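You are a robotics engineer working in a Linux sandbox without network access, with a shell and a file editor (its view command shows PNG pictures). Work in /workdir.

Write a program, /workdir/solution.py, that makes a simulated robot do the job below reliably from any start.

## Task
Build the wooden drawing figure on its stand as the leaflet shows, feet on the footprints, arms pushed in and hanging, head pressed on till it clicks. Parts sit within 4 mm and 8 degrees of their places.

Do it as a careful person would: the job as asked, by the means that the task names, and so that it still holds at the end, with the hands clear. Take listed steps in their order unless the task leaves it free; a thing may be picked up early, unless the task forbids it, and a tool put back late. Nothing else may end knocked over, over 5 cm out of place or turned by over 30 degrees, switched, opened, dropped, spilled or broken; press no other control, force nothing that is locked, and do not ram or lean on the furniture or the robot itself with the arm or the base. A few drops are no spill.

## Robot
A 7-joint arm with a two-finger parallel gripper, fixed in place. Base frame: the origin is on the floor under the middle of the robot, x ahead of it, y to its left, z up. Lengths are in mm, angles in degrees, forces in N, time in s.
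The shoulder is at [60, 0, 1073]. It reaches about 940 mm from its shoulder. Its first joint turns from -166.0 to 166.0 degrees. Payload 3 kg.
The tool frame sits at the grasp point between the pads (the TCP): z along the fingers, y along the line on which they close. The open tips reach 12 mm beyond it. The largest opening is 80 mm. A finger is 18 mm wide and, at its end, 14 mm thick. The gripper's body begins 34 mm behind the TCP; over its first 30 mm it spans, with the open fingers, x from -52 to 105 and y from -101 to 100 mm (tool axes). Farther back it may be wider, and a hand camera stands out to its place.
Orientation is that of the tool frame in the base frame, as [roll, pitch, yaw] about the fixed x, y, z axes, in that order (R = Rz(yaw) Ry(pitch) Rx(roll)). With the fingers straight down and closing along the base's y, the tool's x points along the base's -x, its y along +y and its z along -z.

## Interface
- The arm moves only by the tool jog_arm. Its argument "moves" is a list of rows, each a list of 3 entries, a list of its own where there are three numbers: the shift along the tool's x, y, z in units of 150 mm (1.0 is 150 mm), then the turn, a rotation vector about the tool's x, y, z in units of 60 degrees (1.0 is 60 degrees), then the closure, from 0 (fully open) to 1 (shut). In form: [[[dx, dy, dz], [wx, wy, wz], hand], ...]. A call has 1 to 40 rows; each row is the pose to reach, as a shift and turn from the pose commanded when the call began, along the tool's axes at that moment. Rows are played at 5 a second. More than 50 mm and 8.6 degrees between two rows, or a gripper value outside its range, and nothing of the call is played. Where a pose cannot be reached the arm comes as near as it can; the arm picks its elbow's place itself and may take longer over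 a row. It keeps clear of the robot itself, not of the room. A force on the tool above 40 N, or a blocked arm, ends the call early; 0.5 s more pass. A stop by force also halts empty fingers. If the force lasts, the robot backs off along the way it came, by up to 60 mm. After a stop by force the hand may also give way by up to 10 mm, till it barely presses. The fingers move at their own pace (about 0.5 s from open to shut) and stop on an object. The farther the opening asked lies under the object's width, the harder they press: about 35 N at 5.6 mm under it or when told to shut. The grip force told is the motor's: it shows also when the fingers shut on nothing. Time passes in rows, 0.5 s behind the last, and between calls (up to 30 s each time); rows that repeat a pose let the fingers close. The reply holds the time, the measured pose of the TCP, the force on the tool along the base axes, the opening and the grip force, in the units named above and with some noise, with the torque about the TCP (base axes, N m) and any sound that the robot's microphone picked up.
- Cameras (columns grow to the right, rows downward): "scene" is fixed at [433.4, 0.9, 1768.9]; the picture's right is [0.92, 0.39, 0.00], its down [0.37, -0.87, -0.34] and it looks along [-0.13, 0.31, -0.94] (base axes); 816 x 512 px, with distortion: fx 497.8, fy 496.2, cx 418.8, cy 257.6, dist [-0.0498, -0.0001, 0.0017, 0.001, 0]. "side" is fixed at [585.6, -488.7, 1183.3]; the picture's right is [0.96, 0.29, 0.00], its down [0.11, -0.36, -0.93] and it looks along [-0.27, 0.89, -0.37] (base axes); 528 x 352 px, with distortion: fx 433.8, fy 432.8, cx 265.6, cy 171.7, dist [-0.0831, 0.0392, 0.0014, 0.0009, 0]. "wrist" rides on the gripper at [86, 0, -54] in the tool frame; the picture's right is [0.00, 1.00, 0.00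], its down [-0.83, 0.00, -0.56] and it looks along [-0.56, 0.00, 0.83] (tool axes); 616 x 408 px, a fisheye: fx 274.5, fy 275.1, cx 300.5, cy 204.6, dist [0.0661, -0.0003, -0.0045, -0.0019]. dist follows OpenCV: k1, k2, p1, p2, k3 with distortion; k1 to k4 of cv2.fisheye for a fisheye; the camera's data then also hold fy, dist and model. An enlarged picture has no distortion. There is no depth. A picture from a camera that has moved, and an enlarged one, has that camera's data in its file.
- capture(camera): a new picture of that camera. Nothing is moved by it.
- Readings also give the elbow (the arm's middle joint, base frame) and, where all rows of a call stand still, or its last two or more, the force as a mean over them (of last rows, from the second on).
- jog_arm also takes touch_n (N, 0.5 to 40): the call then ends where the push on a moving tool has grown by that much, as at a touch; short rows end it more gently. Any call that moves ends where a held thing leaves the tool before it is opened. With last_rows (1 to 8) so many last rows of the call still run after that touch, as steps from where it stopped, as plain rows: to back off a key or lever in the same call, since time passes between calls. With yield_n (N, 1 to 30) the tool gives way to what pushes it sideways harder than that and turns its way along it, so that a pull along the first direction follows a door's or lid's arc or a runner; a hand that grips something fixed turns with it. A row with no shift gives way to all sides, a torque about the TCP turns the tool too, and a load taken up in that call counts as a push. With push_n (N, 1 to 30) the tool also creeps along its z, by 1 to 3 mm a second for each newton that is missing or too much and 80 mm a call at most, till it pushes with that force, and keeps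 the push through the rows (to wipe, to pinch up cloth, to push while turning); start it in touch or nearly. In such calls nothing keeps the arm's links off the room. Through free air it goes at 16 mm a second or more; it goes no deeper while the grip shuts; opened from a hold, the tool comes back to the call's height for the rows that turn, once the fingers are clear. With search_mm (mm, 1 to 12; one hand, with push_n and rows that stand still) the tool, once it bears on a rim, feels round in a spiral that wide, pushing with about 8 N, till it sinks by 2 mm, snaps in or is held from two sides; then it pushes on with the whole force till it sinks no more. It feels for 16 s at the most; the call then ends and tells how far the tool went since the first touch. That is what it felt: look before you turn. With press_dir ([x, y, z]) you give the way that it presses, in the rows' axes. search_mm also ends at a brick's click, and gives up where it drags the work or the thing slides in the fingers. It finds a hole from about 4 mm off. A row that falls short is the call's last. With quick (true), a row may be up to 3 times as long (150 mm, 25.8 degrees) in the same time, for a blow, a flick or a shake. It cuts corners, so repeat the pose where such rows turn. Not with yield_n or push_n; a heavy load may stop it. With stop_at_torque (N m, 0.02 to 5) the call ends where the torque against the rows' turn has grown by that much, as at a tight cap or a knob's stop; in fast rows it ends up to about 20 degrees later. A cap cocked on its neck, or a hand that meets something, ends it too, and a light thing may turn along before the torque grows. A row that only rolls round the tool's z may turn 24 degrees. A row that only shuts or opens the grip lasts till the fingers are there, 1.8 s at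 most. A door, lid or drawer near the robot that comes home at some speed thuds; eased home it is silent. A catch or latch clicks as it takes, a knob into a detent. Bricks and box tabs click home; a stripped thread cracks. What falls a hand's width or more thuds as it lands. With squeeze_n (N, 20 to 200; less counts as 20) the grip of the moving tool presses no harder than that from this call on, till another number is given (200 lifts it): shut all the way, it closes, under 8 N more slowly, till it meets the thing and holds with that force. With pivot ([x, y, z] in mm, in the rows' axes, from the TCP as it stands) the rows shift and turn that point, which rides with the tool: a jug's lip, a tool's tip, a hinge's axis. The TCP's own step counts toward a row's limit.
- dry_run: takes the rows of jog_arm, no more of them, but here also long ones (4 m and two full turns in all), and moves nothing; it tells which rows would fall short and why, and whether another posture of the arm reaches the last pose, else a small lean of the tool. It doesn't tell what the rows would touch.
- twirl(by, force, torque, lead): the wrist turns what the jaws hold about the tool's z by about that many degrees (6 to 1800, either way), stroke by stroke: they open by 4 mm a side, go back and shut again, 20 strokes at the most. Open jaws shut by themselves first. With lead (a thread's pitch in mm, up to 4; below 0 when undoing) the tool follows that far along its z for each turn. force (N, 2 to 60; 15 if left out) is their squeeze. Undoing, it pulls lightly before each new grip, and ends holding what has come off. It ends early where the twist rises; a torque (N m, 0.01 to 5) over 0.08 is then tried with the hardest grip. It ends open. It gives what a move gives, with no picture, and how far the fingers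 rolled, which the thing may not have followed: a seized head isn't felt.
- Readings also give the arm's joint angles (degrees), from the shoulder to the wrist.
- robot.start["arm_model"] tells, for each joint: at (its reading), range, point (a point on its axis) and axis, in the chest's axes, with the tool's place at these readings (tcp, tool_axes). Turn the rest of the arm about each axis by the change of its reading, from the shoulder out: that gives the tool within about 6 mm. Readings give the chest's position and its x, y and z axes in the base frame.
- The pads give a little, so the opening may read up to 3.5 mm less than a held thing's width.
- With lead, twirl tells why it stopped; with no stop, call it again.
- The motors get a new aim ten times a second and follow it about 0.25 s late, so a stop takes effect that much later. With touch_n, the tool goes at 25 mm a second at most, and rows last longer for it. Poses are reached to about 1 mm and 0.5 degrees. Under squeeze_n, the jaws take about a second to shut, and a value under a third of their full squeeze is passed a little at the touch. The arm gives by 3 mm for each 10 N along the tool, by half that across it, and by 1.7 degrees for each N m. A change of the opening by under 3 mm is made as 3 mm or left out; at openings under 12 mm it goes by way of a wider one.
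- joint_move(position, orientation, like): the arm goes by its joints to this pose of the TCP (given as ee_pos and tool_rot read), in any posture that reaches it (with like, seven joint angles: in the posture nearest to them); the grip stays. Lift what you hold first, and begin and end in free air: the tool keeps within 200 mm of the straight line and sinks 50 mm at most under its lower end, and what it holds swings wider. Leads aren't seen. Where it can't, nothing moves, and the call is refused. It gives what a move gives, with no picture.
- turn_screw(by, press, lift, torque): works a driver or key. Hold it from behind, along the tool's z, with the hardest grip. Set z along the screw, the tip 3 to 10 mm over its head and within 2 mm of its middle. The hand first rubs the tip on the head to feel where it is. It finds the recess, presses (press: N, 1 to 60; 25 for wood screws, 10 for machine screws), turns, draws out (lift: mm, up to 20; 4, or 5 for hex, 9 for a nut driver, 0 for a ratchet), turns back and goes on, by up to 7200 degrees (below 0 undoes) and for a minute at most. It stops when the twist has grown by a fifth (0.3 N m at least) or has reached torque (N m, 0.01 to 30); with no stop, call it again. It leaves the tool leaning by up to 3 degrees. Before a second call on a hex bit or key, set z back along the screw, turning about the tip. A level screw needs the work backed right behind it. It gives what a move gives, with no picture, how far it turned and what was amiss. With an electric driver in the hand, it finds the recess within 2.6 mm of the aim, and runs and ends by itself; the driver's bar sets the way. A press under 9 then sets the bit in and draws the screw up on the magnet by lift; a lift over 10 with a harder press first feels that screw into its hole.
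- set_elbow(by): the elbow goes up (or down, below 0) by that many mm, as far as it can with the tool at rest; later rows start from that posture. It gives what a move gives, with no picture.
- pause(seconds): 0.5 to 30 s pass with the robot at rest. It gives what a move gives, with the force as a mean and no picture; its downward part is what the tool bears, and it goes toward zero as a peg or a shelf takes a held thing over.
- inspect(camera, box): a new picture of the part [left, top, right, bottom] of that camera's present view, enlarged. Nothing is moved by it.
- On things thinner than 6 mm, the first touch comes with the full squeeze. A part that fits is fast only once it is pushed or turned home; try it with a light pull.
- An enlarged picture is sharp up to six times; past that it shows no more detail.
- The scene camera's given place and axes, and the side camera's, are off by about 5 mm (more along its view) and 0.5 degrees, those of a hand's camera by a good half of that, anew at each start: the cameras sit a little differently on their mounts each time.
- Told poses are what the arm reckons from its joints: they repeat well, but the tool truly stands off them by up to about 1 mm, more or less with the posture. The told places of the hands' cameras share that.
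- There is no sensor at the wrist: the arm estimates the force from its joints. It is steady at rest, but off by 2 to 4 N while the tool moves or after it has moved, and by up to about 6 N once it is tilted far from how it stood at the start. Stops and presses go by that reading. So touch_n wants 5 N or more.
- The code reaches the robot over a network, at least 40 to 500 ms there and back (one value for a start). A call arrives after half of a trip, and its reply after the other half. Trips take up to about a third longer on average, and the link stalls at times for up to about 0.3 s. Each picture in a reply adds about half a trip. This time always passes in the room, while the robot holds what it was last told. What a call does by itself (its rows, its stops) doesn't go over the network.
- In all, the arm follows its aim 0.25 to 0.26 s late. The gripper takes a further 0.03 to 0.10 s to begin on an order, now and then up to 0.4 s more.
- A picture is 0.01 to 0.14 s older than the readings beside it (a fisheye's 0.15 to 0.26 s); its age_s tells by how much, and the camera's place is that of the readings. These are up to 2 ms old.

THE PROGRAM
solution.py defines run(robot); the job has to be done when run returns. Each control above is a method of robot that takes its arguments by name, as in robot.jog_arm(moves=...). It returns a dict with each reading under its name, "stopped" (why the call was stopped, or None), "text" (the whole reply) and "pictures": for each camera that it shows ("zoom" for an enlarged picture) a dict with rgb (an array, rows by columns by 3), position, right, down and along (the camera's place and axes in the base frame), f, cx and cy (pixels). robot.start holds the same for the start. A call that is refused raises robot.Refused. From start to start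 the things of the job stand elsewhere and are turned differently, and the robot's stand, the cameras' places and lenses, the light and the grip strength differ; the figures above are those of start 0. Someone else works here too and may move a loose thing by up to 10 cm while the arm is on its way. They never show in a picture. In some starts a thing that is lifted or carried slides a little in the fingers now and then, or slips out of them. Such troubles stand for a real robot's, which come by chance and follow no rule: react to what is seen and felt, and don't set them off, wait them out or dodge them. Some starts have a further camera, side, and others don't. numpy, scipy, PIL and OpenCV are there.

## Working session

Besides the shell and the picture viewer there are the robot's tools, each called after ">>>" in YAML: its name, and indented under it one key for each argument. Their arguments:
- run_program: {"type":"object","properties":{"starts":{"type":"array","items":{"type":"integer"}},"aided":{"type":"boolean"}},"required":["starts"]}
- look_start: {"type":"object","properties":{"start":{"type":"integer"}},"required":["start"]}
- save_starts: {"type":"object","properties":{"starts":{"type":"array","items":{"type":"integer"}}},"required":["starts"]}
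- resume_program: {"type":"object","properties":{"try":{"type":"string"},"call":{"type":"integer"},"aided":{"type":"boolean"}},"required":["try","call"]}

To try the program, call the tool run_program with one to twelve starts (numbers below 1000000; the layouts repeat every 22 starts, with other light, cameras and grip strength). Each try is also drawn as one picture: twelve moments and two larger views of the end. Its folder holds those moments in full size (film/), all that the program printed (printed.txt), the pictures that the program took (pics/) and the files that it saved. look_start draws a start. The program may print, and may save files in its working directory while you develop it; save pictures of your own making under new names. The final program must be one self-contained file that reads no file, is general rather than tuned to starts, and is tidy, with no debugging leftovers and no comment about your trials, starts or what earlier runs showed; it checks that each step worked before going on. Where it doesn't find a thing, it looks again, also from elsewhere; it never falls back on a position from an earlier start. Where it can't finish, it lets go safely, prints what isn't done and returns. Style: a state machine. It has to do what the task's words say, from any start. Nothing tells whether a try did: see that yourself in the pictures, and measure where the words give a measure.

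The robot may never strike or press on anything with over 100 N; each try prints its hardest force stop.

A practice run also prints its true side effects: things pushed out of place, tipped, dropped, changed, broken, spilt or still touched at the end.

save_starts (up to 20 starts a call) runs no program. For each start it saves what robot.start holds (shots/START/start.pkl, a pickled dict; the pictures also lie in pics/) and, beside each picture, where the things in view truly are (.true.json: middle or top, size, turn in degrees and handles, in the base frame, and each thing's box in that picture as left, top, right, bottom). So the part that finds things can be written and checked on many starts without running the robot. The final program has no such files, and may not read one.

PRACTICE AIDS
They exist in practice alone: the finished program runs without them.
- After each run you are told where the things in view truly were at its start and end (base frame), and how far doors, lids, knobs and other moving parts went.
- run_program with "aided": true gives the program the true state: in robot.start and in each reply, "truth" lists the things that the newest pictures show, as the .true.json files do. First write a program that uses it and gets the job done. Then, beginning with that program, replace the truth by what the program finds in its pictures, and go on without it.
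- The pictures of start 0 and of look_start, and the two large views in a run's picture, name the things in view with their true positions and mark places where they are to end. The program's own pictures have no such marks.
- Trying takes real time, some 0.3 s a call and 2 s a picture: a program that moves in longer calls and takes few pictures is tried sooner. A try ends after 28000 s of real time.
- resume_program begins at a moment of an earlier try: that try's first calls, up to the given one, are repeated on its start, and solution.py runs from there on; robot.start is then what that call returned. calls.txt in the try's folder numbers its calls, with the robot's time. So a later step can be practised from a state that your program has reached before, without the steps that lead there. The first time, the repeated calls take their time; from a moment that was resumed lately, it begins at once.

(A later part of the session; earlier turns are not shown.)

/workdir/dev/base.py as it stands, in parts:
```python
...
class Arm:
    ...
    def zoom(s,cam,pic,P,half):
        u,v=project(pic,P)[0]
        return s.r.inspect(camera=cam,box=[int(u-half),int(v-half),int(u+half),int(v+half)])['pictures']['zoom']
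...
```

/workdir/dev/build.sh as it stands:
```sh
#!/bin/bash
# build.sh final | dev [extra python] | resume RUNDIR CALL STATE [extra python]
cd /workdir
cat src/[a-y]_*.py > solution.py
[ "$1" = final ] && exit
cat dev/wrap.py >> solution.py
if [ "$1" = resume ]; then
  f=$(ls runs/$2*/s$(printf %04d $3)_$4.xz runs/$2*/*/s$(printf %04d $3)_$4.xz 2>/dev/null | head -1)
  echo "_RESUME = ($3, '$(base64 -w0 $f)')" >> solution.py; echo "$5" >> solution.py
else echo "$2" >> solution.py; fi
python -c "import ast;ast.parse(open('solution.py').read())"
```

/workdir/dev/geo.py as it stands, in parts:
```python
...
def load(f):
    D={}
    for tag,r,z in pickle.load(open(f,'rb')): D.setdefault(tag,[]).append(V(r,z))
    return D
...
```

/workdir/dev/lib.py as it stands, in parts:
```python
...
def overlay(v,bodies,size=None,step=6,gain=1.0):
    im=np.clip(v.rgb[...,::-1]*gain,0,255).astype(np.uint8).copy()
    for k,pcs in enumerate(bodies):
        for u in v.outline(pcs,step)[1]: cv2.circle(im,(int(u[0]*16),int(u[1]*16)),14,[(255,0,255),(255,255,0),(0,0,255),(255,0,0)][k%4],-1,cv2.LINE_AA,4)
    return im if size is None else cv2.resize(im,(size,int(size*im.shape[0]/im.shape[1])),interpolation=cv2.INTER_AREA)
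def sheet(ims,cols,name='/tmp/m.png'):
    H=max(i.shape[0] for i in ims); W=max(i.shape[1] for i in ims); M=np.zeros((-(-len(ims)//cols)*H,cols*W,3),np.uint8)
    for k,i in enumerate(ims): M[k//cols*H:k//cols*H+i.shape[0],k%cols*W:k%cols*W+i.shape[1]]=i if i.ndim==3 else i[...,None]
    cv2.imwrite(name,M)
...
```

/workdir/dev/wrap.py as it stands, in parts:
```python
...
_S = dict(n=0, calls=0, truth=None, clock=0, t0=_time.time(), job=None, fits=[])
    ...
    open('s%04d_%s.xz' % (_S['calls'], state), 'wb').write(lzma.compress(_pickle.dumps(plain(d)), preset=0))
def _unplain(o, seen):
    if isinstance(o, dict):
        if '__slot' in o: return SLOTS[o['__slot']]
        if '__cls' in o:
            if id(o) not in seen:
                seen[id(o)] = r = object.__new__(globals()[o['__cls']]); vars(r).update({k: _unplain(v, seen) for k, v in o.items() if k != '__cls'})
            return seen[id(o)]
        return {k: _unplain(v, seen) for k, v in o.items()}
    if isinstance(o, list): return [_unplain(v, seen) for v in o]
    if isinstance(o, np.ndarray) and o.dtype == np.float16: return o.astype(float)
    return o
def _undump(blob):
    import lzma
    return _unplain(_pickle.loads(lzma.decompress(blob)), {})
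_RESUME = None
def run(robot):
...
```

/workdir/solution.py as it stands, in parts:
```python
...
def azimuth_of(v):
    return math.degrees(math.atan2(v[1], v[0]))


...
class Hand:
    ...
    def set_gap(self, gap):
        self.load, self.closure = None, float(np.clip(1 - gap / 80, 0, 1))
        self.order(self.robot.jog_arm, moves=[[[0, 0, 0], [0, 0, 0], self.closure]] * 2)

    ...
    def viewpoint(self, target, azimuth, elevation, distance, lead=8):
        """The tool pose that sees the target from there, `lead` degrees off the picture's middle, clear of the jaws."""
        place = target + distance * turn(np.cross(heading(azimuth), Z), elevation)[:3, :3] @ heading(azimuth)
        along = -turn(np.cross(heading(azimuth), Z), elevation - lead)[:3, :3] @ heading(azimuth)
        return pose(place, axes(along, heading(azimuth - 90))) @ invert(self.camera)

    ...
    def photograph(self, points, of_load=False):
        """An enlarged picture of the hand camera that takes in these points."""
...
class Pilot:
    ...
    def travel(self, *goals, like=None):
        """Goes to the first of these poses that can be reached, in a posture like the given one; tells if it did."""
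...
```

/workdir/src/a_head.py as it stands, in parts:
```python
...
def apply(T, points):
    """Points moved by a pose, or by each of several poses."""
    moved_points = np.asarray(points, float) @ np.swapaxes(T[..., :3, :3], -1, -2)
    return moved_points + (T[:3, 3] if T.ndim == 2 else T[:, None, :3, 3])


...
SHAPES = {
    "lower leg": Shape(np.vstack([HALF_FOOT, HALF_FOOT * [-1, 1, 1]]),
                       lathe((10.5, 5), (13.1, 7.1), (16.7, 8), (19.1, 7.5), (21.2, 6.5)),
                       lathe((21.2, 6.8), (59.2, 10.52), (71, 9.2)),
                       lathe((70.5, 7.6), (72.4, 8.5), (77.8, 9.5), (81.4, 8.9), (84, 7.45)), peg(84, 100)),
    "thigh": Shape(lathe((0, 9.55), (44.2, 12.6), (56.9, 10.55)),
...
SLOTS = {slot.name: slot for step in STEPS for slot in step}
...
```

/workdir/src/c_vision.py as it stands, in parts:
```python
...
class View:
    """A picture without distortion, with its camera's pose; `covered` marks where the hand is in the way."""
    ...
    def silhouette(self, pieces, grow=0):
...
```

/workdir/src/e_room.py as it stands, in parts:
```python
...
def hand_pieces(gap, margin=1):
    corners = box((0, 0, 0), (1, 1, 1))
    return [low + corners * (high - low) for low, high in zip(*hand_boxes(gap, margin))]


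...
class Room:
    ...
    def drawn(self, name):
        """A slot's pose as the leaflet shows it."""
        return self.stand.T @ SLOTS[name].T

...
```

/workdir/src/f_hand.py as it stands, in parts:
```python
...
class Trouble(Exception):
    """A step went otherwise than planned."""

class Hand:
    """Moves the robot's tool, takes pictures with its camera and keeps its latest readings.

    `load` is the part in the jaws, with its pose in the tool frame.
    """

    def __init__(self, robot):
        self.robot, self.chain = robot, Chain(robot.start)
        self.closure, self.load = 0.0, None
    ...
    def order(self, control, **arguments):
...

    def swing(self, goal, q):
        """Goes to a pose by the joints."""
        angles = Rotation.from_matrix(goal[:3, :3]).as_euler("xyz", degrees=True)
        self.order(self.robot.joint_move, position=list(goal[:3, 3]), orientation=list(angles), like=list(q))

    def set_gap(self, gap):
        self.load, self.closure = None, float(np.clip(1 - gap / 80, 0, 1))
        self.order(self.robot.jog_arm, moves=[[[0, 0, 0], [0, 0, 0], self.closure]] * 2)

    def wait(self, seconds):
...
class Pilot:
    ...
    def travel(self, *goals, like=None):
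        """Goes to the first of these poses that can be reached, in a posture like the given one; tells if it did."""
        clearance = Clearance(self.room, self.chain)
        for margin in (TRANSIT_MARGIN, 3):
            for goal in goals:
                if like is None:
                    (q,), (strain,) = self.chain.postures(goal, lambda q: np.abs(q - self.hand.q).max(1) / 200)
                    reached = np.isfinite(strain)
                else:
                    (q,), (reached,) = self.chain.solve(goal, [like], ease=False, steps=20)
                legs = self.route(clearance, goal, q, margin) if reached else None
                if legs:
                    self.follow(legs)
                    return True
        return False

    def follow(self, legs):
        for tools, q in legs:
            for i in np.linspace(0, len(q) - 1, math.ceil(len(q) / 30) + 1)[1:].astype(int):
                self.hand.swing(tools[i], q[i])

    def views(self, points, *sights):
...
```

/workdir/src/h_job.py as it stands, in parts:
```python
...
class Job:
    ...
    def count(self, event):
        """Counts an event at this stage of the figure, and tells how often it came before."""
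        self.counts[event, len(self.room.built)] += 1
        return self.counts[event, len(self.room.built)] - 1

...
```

View /tmp/m.png

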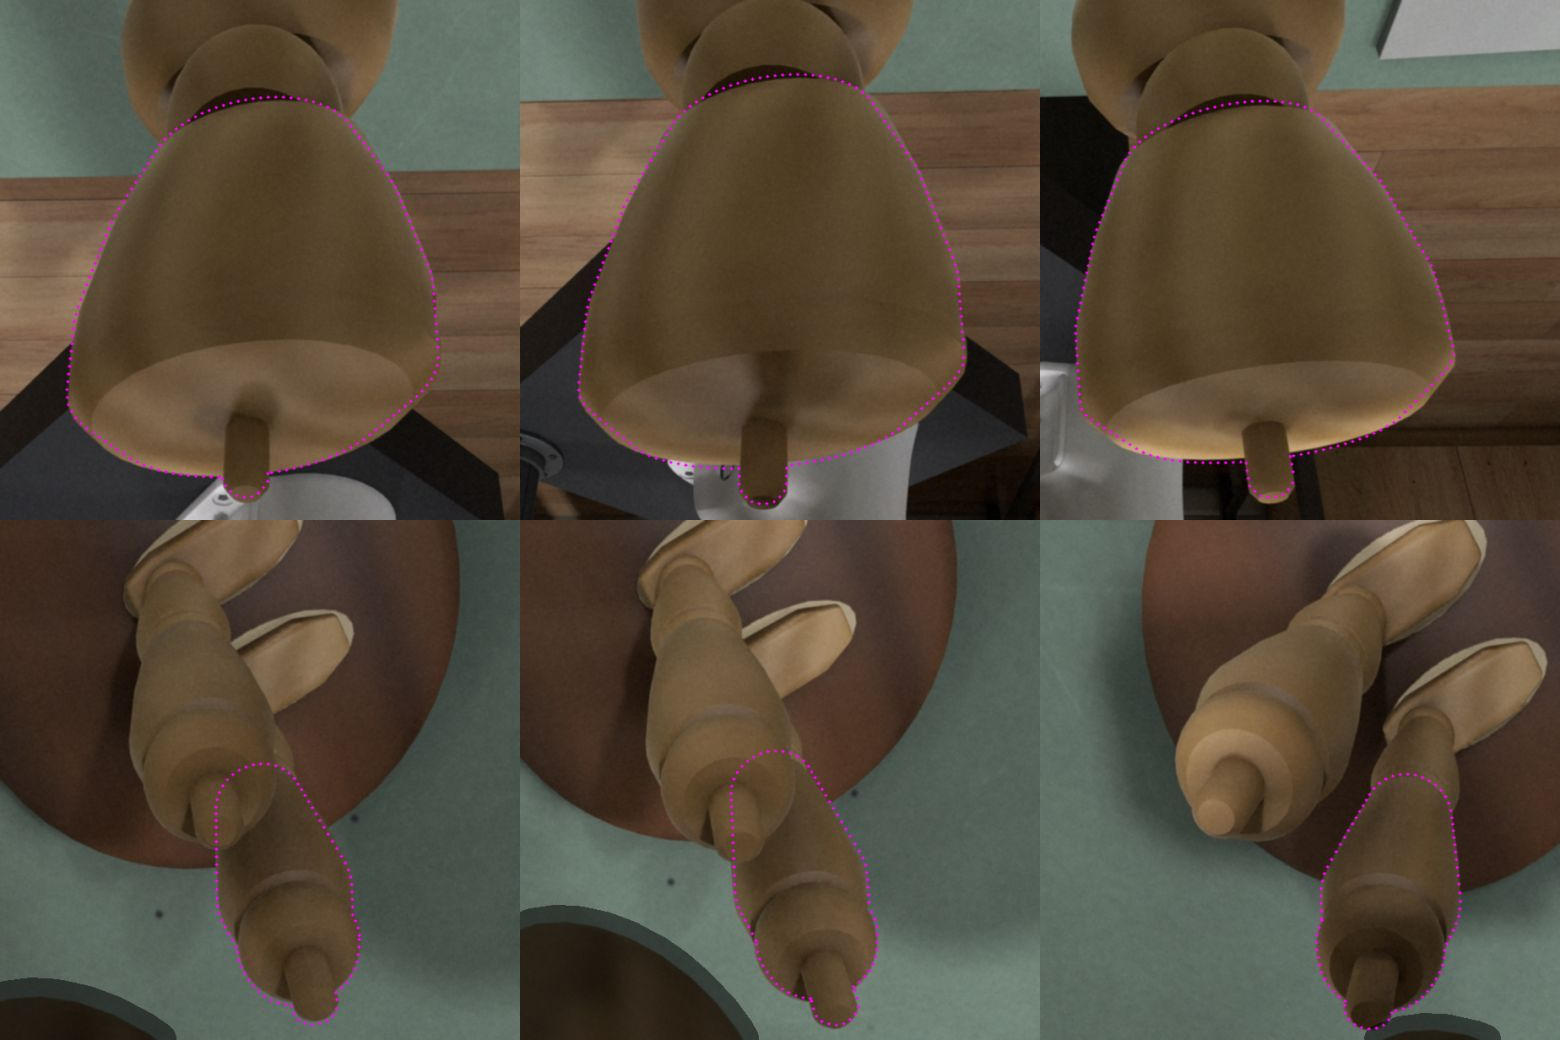

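```bash
cd /workdir && cat > /tmp/x.py <<'EOF'
def _x(job, name):
    room=job.room; log=[]; yaw=azimuth_of(room.stand.T[:3,0]); job.hand.set_gap(80)
    for a,e in ((-90,4),(-135,25),(-180,4),(-180,45),(-90,40),(-45,15),(0,4),(0,50),(90,45),(135,30),(45,55)):
        for names,d,de in ((['chest block'],150,0),(['hip block','waist ball'],150,0),(['left thigh','right thigh'],170,12),(['left lower leg','right lower leg'],190,22)):
            pts=np.vstack([room.built[n].corners for n in names]); t=(pts.min(0)+pts.max(0))/2
            if job.pilot.travel(*[job.hand.viewpoint(t,yaw+a,min(e+de,55),d*k) for k in (1,1.3)]):
                v=job.hand.photograph(pts); log.append(dict(names=names,a=a,e=e,at=v.at.tolist(),gap=v.gap))
    _json.dump(log,open('log.json','w')); print(len(log)); return True
_STOP=_x
EOF
dev/build.sh resume 024_start0 430 choose "$(cat /tmp/x.py)"; ls -la solution.py; grep -B12 -A3 "missed its peg" runs/024_start1/printed.txt | head -20 | cut -c1-170;  grep -B13 -A1 "missed its peg" runs/024_start4/printed.txt | grep -v "^\[" | cut -c1-170 | head -44
```

```text
-rw-r--r-- 1 agent agent 138719 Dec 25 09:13 solution.py
[75|121s|103] take
[80|129s|108] carry
[83|134s|112] check_hold
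    held  lower leg   sup 0.84/153 d [-0.1  0.2 -0.8] [-0.7 -0.4  0.9] gap 19.2
[85|135s|115] align
    sights h 55 [([-13, -27, 0], 1.0)]
    prints n1 sup 1.00/379 d [-0.5  0.3 -0.9] [ 0. -0.  0.]
    sights h 32 [([3, -45, 0], 1.0), ([-38, -25, 0], 0.99)]
    held  lower leg   sup 0.84/150 d [-0.1  0.9 -0.2] [-0.3  0.   0.4] gap 19.2
    prints n3 sup 0.94/1167 d [ 0.3 -0.1  1.2] [ 0. -0.  0.]
[97|146s|127] set_on
    press 7 -> h 20.3 F [-1.4, 1.1, 1.5] gap 19.2
  TROUBLE set_on: the left lower leg missed its peg
[101|150s|131] recover
[104|154s|134] find_figure
[117|173s|151] replan
--
    built chest block     n3 sup 0.28/753 vs drawn [ 4.6 -1.7 -3. ] [-0.   0.  -0.3]
  TROUBLE align: the chest block is not where it was
[691|962s|882] recover
    held  hip block   sup 0.97/153 d [ 2.1 -0.6 -0.3] [-0.  -0.1 -0.3] gap 6.2
    sights h 49 [([0, 0, 0], 0.98)]
    built right thigh     n1 sup 0.92/146 vs drawn [-0.2  0.4  0.1] [ 0. -0.  0.]
    built left thigh      n1 sup 0.92/115 vs drawn [-0.   0.5  0.9] [-0.  0.  0.]
    sights h 26 [([-17, 25, 0], 1.0), ([-13, -27, 0], 0.99)]
    held  hip block   sup 0.95/146 d [0.3 0.2 0.1] [ 0.  -0.3  0.1] gap 6.2
    built right thigh     n3 sup 0.98/453 vs drawn [0.1 0.7 0.9] [-0.  0. -0.]
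    built left thigh      n3 sup 0.96/377 vs drawn [-0.1  0.4  0.9] [-0.  0.  0.]
    press 7 -> h 13.2 F [1.9, 1.1, 1.2] gap 6.2
  TROUBLE set_on: the hip block missed its peg
--
    loose head        n2 sup 0.97/322 d [0.8 0.2 0.2] [-0.1 -0.3 -0. ]
    held  head        sup 0.80/198 d [-0.9 -0.3  0.8] [0.1 0.6 0.1] gap 32.0
    sights h 47 [([25, 17, 0], 1.0)]
    built chest block     n1 sup 0.70/151 vs drawn [-1.2  0.4 -0. ] [-0.  0. -0.]
    sights h 24 [([0, 0, 0], 1.0), ([25, -38, 0], 1.0)]
    held  head        sup 0.86/193 d [ 0.1  0.  -0. ] [ 0.  -0.5 -0. ] gap 32.0
    built chest block     n3 sup 0.60/663 vs drawn [-1.3 -0.5 -0.3] [-0. -0. -0.]
    press 7 -> h 10.8 F [2.0, 0.3, -3.7] gap 31.8
  TROUBLE set_on: the head missed its peg
--
    loose arm         n2 sup 0.86/359 d [ 0.2  0.4 -1.2] [ 0.3 -0.2 -0.4]
    held  arm         sup 0.78/107 d [ 0.7 -1.2  0.2] [ -0.3 -10.2   0.2] gap 13.5
    sights h 70 [([0, 0, 0], 1.0)]
    built chest block     n1 sup 0.66/170 vs drawn [-0.2 -0.4 -1.3] [-0.1 -0.1 -0.8]
    sights h 28 [([-8, 0, 44], 0.88), ([0, 0, 0], 0.37)]
    held  arm         sup 0.83/115 d [ 0.1 -0.  -0.5] [0.1 0.7 0.2] gap 13.5
    built chest block     n3 sup 0.66/452 vs drawn [-1.5  0.9  0.1] [-0.2 -0.1 -0.7]
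    built chest block     n1 sup 0.72/102 vs drawn [4.4 2.4 1. ] [-0.2 -0.1 -0.7]
  TROUBLE push_in: the right arm missed its peg
--
    built left lower leg  n2 sup 0.86/105 vs drawn [-0.9 -0.8  0. ] [-0.3 -0.2 -0.6]
    built right lower leg n2 sup 0.93/99 vs drawn [-1.  -0.7  0.1] [-0.3 -0.1 -1.1]
    built right thigh     n2 sup 1.00/26 vs drawn [-1.3  0.  -0.8] [-0.   0.1 -0. ]
    built left thigh      n2 sup 1.00/17 vs drawn [-0.9 -0.1  1.1] [-0.  0.  0.]
    built hip block       n2 sup 1.00/12 vs drawn [-1.6 -0.1 -0.1] [-0.1  0.   1. ]
    built waist ball      n2 sup 1.00/6 vs drawn [-1.2  0.6  0. ] [ 0. -0.  0.]
    built chest block     n2 sup 0.71/41 vs drawn [-0.6  0.7 -1.8] [-0.2 -0.1  2.8]
    built head            n2 sup 0.98/90 vs drawn [-0.6 -0.5  0.2] [0. 0. 0.]
    built right arm       n2 sup 0.54/127 vs drawn [-2.3  2.8 -3.3] [-3.5 -0.1  0.5]
    built left arm        n2 sup 0.53/144 vs drawn [ 1.  -1.3 -0.9] [-0.3 -0.   0.2]
TROUBLES ['290 set_on: the hip block missed its peg', '390 approach: something has been moved', '419 take: the part slipped out of the fingers', '511 set_on: the head mis
MISFIT {'left lower leg': [0.0, -0.6], 'right lower leg': [0.1, -1.1], 'right thigh': [-0.9, 0.0], 'left thigh': [1.1, 0.0], 'hip block': [-0.3, 1.2], 'waist ball': [0.2,
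```

>>> resume_program:
  try: "024_start0"
  call: 430

```text
start 0: the program crashed; ended at 605 s after 28 calls; force stops 0; side effects: none; picture: runs/025_start0/film.png
truly, at the start (base frame, mm): figure stand middle [384.0, 360.0, 761.0], turned -32.0 degrees; wooden lower leg middle [187.0, 592.0, 799.0], turned 89.0 degrees; wooden thigh middle [117.0, 540.0, 791.0], turned -82.0 degrees; wooden arm middle [524.0, 243.0, 756.0], turned -102.0 degrees; wooden lower leg middle [174.0, 711.0, 799.0], turned -113.0 degrees; wooden thigh middle [86.0, 738.0, 791.0], turned 71.0 degrees; wooden arm middle [494.0, 141.0, 756.0], turned 138.0 degrees; wooden hip block middle [636.0, 153.0, 784.0], turned -63.0 degrees; wooden waist ball middle [133.0, 461.0, 758.0], turned -126.0 degrees; wooden chest block middle [593.0, 50.0, 786.0], turned -36.0 degrees; wooden head middle [529.0, 103.0, 762.0], turned 14.0 degrees; leg parts board middle [140.0, 642.0, 749.0], turned -45.0 degrees
truly, at the end (base frame, mm): figure stand middle [384.0, 360.0, 761.0], turned -32.0 degrees; wooden lower leg middle [363.0, 359.0, 812.0], turned -31.0 degrees; wooden thigh middle [370.0, 369.0, 888.0], turned 7.0 degrees; wooden arm middle [524.0, 243.0, 756.0], turned -102.0 degrees; wooden lower leg middle [392.0, 341.0, 812.0], turned -32.0 degrees; wooden thigh middle [399.0, 352.0, 888.0], turned -95.0 degrees; wooden arm middle [494.0, 141.0, 756.0], turned 138.0 degrees; wooden hip block middle [384.0, 360.0, 952.0], turned -31.0 degrees; wooden waist ball middle [385.0, 360.0, 960.0], turned 4.0 degrees; wooden chest block middle [384.0, 360.0, 1006.0], turned -32.0 degrees; wooden head middle [529.0, 103.0, 762.0], turned 14.0 degrees
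  PLAN chest block tilt 0 cost 0.00 | z 49.5 open 37/53 tw 0 | pick lean 0 | place lean 0 from -154 cam - spin 0 | exit [ 0.  0. 50.]
[430|0s|371] choose
Traceback (most recent call last):
  File "solution.py", line 1098, in order
    self.note(control(**arguments))
              ~~~~~~~^^^^^^^^^^^^^
  File "solution.py", line 1981, in call
    rep = f(**a); _S['calls'] += 1; _S['clock'] = rep.get('clock', _S['clock'])
Refused: it found no way there; nothing moved

The above exception was the direct cause of the following exception:

Traceback (most recent call last):
  File "solution.py", line 2074, in run
    if _STOP and _STOP(job, name): break
                 ~~~~~^^^^^^^^^^^
  File "solution.py", line 2088, in _x
    if job.pilot.travel(*[job.hand.viewpoint(t,yaw+a,min(e+de,55),d*k) for k in (1,1.3)]):
       ~~~~~~~~~~~~~~~~^^^^^^^^^^^^^^^^^^^^^^^^^^^^^^^^^^^^^^^^^^^^^^^^^^^^^^^^^^^^^^^^^^
  File "solution.py", line 1233, in travel
    self.follow(legs)
    ~~~~~~~~~~~^^^^^^
  File "solution.py", line 1240, in follow
    self.hand.swing(tools[i], q[i])
    ~~~~~~~~~~~~~~~^^^^^^^^^^^^^^^^
  File "solution.py", line 1119, in swing
    self.order(self.robot.joint_move, position=list(goal[:3, 3]), orientation=list(angles), like=list(q))
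    ~~~~~~~~~~^^^^^^^^^^^^^^^^^^^^^^^^^^^^^^^^^^^^^^^^^^^^^^^^^^^^^^^^^^^^^^^^^^^^^^^^^^^^^^^^^^^^^^^^^^^
  File "solution.py", line 1100, in order
    raise Trouble(f"the robot refused a move: {refusal}") from refusal
<run_path>.Trouble: the robot refused a move: it found no way there; nothing moved
```

```bash
cd /workdir && python - <<'EOF'
def sub(f,a,b,n=1):
    s=open(f).read(); assert s.count(a)>=1,(f,a); open(f,'w').write(s.replace(a,b,n))
sub('src/f_hand.py','''    def swing(self, goal, q):
        """Goes to a pose by the joints."""
        angles = Rotation.from_matrix(goal[:3, :3]).as_euler("xyz", degrees=True)
        self.order(self.robot.joint_move, position=list(goal[:3, 3]), orientation=list(angles), like=list(q))
''','''    def swing(self, goal, q):
        """Goes to a pose by the joints; tells whether the robot found a way."""
        angles = Rotation.from_matrix(goal[:3, :3]).as_euler("xyz", degrees=True)
        try:
            self.order(self.robot.joint_move, position=list(goal[:3, 3]), orientation=list(angles), like=list(q))
        except Refusal:
            return False
        return True
''')
sub('src/f_hand.py','''class Hand:''','''class Refusal(Trouble):
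    """The robot would not make a move."""


class Hand:''')
sub('src/f_hand.py','raise Trouble(f"the robot refused','raise Refusal(f"the robot refused')
sub('src/f_hand.py','''                if legs:
                    self.follow(legs)
                    return True
        return False

    def follow(self, legs):
        for tools, q in legs:
            for i in np.linspace(0, len(q) - 1, math.ceil(len(q) / 30) + 1)[1:].astype(int):
                self.hand.swing(tools[i], q[i])
''','''                if legs and self.follow(legs):
                    return True
        return False

    def follow(self, legs):
        return all(self.hand.swing(tools[i], q[i]) for tools, q in legs
                   for i in np.linspace(0, len(q) - 1, math.ceil(len(q) / 30) + 1)[1:].astype(int))
''')
sub('dev/wrap.py','''            rep = f(**a); _S''','''            try: rep = f(**a)
            except s.Refused as e:
                _S['calls'] += 1; print('      REFUSED', name, e, {k: np.round(v) for k, v in a.items() if k != 'moves'}, 'from', np.round(_S['rep']['joint angles'])); raise
            _S''')
EOF
tail -3 runs/025_start0/calls.txt; dev/build.sh resume 024_start0 430 choose "$(cat /tmp/x.py)"
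```

```text
455 601.2 s inspect
456 602.6 s joint_move
457 604.7 s joint_move
```

>>> resume_program:
  try: "024_start0"
  call: 430

```text
start 0: the program ran to its end; ended at 677 s after 111 calls; force stops 0; side effects: none; picture: runs/026_start0/film.png
truly, at the start (base frame, mm): figure stand middle [384.0, 360.0, 761.0], turned -32.0 degrees; wooden lower leg middle [187.0, 592.0, 799.0], turned 89.0 degrees; wooden thigh middle [117.0, 540.0, 791.0], turned -82.0 degrees; wooden arm middle [524.0, 243.0, 756.0], turned -102.0 degrees; wooden lower leg middle [174.0, 711.0, 799.0], turned -113.0 degrees; wooden thigh middle [86.0, 738.0, 791.0], turned 71.0 degrees; wooden arm middle [494.0, 141.0, 756.0], turned 138.0 degrees; wooden hip block middle [636.0, 153.0, 784.0], turned -63.0 degrees; wooden waist ball middle [133.0, 461.0, 758.0], turned -126.0 degrees; wooden chest block middle [593.0, 50.0, 786.0], turned -36.0 degrees; wooden head middle [529.0, 103.0, 762.0], turned 14.0 degrees; leg parts board middle [140.0, 642.0, 749.0], turned -45.0 degrees
truly, at the end (base frame, mm): figure stand middle [384.0, 360.0, 761.0], turned -32.0 degrees; wooden lower leg middle [363.0, 359.0, 812.0], turned -31.0 degrees; wooden thigh middle [370.0, 369.0, 888.0], turned 7.0 degrees; wooden arm middle [524.0, 243.0, 756.0], turned -102.0 degrees; wooden lower leg middle [392.0, 341.0, 812.0], turned -32.0 degrees; wooden thigh middle [399.0, 352.0, 888.0], turned -95.0 degrees; wooden arm middle [494.0, 141.0, 756.0], turned 138.0 degrees; wooden hip block middle [384.0, 360.0, 952.0], turned -31.0 degrees; wooden waist ball middle [385.0, 360.0, 960.0], turned 4.0 degrees; wooden chest block middle [384.0, 360.0, 1006.0], turned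 -32.0 degrees; wooden head middle [529.0, 103.0, 762.0], turned 14.0 degrees; drawing figure leaflet middle [580.0, 609.0, 873.0], turned -47.0 degrees; body parts board middle [567.0, 186.0, 820.0], turned -43.0 degrees
06., 1085.]), 'orientation': array([172.,  40., 157.]), 'like': array([ -2., -47.,  68., 142.,   6.,  47.,  80.])} from [ 17. -46.  41. 145.  -4.  46.  68.]
      REFUSED joint_move it found no way there; nothing moved {'position': array([ 316.,  383., 1264.]), 'orientation': array([-166.,   14., -162.]), 'like': array([-24., -53.,  56., 111.,  26.,  90.,  10.])} from [-10. -42.  45. 113.  20.  85. -30.]
      REFUSED joint_move it found no way there; nothing moved {'position': array([ 312.,  388., 1282.]), 'orientation': array([-167.,   15., -162.]), 'like': array([-25., -53.,  55., 108.,  27.,  92.,  10.])} from [-10. -42.  45. 113.  20.  85. -30.]
      REFUSED joint_move it found no way there; nothing moved {'position': array([ 316.,  382., 1265.]), 'orientation': array([-166.,   14., -161.]), 'like': array([-24., -53.,  55., 111.,  26.,  90.,   9.])} from [-10. -42.  45. 113.  20.  85. -30.]
      REFUSED joint_move it found no way there; nothing moved {'position': array([ 312.,  388., 1282.]), 'orientation': array([-167.,   15., -162.]), 'like': array([-25., -53.,  55., 108.,  27.,  92.,  10.])} from [-10. -42.  45. 113.  20.  85. -30.]
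      REFUSED joint_move it found no way there; nothing moved {'position': array([ 314.,  392., 1247.]), 'orientation': array([-166.,   14., -161.]), 'like': array([-23., -53.,  57., 112.,  27.,  88.,  11.])} from [-10. -42.  45. 113.  20.  85. -30.]
      REFUSED joint_move it found no way there; nothing moved {'position': array([ 309.,  397., 1266.]), 'orientation': array([-166.,   15., -161.]), 'like': array([-24., -53.,  57., 109.,  27.,  90.,  10.])} from [-10. -42.  45. 113.  20.  85. -30.]
      REFUSED joint_move it found no way there; nothing moved {'position': array([ 314.,  392., 1247.]), 'orientation': array([-166.,   14., -161.]), 'like': array([-23., -53.,  57., 112.,  27.,  88.,  11.])} from [-10. -42.  45. 113.  20.  85. -30.]
      REFUSED joint_move it found no way there; nothing moved {'position': array([ 309.,  397., 1266.]), 'orientation': array([-166.,   15., -161.]), 'like': array([-24., -53.,  57., 109.,  27.,  90.,  10.])} from [-10. -42.  45. 113.  20.  85. -30.]
31
TROUBLES []
MISFIT {'right lower leg': [-0.2, 0.3], 'left lower leg': [-0.4, 1.3], 'right thigh': [-0.8, 0.0], 'left thigh': [-0.4, 0.0], 'hip block': [0.5, -0.3], 'waist ball': [-0.5, 0.0], 'chest block': [-1.1, -0.5]}
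Not done: the head is not on the figure; the right arm is not on the figure; the left arm is not on the figure.
```

```bash
cd /workdir && grep REFUSED runs/026_start0/printed.txt | sed "s/.*nothing moved//; s/'position': array//; s/'orientation': array//; s/'like': array//" | awk '!s[$0]++' | cut -c1-170 | head; python - <<'EOF'
import pickle
s=pickle.load(open('/workdir/shots/0/start.pkl','rb')); print(s['arm_model']['range']); print([k for k in s]); print(s['text'][-1500:])
EOF
grep -c . runs/024_start*/calls.txt; grep -i "refus" runs/024_start*/printed.txt runs/024_start*/calls.txt | head -3; grep -n -i "refus" runs/026_start0/calls.txt | head -3
```

```text
 {([ 336.,  391., 1062.]), ([-180.,   60.,  148.]), ([-22., -70.,  83., 134.,  11.,  56.,  81.])} from [ 17. -46.  41. 145.  -4.  46.  68.]
 {([ 298.,  415., 1066.]), ([-180.,   60.,  148.]), ([-19., -74.,  83., 130.,  15.,  63.,  80.])} from [ 17. -46.  41. 145.  -4.  46.  68.]
 {([ 288.,  401., 1141.]), ([171.,  50., 155.]), ([ -1., -54.,  65., 139.,  -1.,  52.,  81.])} from [ 17. -46.  41. 145.  -4.  46.  68.]
 {([ 291.,  406., 1113.]), ([172.,  45., 155.]), ([ -2., -50.,  67., 139.,   3.,  50.,  81.])} from [ 17. -46.  41. 145.  -4.  46.  68.]
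 {([ 292.,  406., 1085.]), ([172.,  40., 157.]), ([ -2., -47.,  68., 142.,   6.,  47.,  80.])} from [ 17. -46.  41. 145.  -4.  46.  68.]
 {([ 316.,  383., 1264.]), ([-166.,   14., -162.]), ([-24., -53.,  56., 111.,  26.,  90.,  10.])} from [-10. -42.  45. 113.  20.  85. -30.]
 {([ 312.,  388., 1282.]), ([-167.,   15., -162.]), ([-25., -53.,  55., 108.,  27.,  92.,  10.])} from [-10. -42.  45. 113.  20.  85. -30.]
 {([ 316.,  382., 1265.]), ([-166.,   14., -161.]), ([-24., -53.,  55., 111.,  26.,  90.,   9.])} from [-10. -42.  45. 113.  20.  85. -30.]
 {([ 314.,  392., 1247.]), ([-166.,   14., -161.]), ([-23., -53.,  57., 112.,  27.,  88.,  11.])} from [-10. -42.  45. 113.  20.  85. -30.]
 {([ 309.,  397., 1266.]), ([-166.,   15., -161.]), ([-24., -53.,  57., 109.,  27.,  90.,  10.])} from [-10. -42.  45. 113.  20.  85. -30.]
[[-164.0, 164.0], [-99.0, 99.0], [-164.0, 164.0], [6.0, 174.0], [-164.0, 164.0], [-33.0, 179.0], [-209.0, 119.0]]
['stopped', 'text', 'clock', 'ee_pos', 'tool_rot', 'contact_force', 'wrist_torque', 'finger_gap', 'finger_force', 'joint angles', 'elbow', 'chest position', 'chest axes', 'pictures', 'arm_model']
clock: 0.0
ee_pos: [20.7, 437.3, 985.9]
tool_rot: [179.9, 0.0, 180.0]
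contact_force: [0.0, 0.0, 0.0]
wrist_torque: [0.0, 0.0, 0.0]
finger_gap: 80.1
finger_force: 0.1
joint angles: [53.6, -15.5, 41.7, 145.2, 14.0, 47.3, 84.7]
elbow: [1.1, 12.1, 1394.0]
chest position: [-0.1, 0.1, 1073.1]
chest axes: [[1.0, 0.0, 0.0], [0.0, 1.0, 0.0], [0.0, 0.0, 1.0]]
runs/024_start0/calls.txt:662
runs/024_start1/calls.txt:718
runs/024_start4/calls.txt:811
```

```bash
cd /workdir/dev && cat >> lib.py <<'EOF'
exec(open('/workdir/dev/wrap.py').read().split('def _unplain')[1].join(['def _unplain','']).split('_RESUME = None')[0].replace('_pickle','pickle'))
def state(run,call,name): return _undump(open(glob.glob('/workdir/runs/%s*/s%04d_%s.xz'%(run,call,name))[0],'rb').read())
def zoomviews(run,mount):
    out=[]; g=np.ones(3)
    for f in sorted(glob.glob('/workdir/runs/%s*/pics/*zoom.png'%run)):
        z=json.load(open(f[:-3]+'json')); z['rgb']=cv2.imread(f)[...,::-1].copy(); v=View(z,g); g=v.gains; v.T=v.told@mount; v.file=f; out.append(v)
    return out
EOF
cat > s1.py <<'EOF'
from lib import *
d=state('024_start0',430,'choose'); room=d['room']; V=zoomviews('026_start0',d['hand']['mount']); log=json.load(open('../runs/026_start0/log.json'))
print(len(V),[(i,e['names'][0][:5],e['a'],e['e']) for i,e in enumerate(log)])
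for v,e in zip(V,log): v.covered=v.silhouette([apply(np.array(e['at']),p) for p in hand_pieces(e['gap'],0.5)[:7]],2); v.e=e
if __name__=='__main__':
    sel=[i for i,e in enumerate(log) if e['e']<=15 and e['names'][0] in('chest block','hip block')][:6]
    sheet([overlay(V[i],[room.drawn(n)[:3,3]+p@room.drawn(n)[:3,:3].T for n in log[i]['names'] for p in []] or [[apply(room.drawn(n),p) for p in SHAPES[SLOTS[n].kind].pieces] for n in log[i]['names']],520,10) for i in sel],3)
EOF
python s1.py
```

```text
32 [(0, 'chest', -90, 4), (1, 'hip b', -90, 4), (2, 'left ', -90, 4), (3, 'left ', -90, 4), (4, 'chest', -135, 25), (5, 'hip b', -135, 25), (6, 'left ', -135, 25), (7, 'left ', -135, 25), (8, 'chest', -180, 45), (9, 'hip b', -180, 45), (10, 'left ', -180, 45), (11, 'chest', -90, 40), (12, 'hip b', -90, 40), (13, 'left ', -90, 40), (14, 'chest', -45, 15), (15, 'hip b', -45, 15), (16, 'left ', -45, 15), (17, 'left ', -45, 15), (18, 'chest', 0, 4), (19, 'hip b', 0, 4), (20, 'left ', 0, 4), (21, 'left ', 0, 4), (22, 'chest', 0, 50), (23, 'hip b', 0, 50), (24, 'left ', 0, 50), (25, 'chest', 90, 45), (26, 'hip b', 90, 45), (27, 'left ', 90, 45), (28, 'chest', 45, 55), (29, 'hip b', 45, 55), (30, 'left ', 45, 55)]
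```

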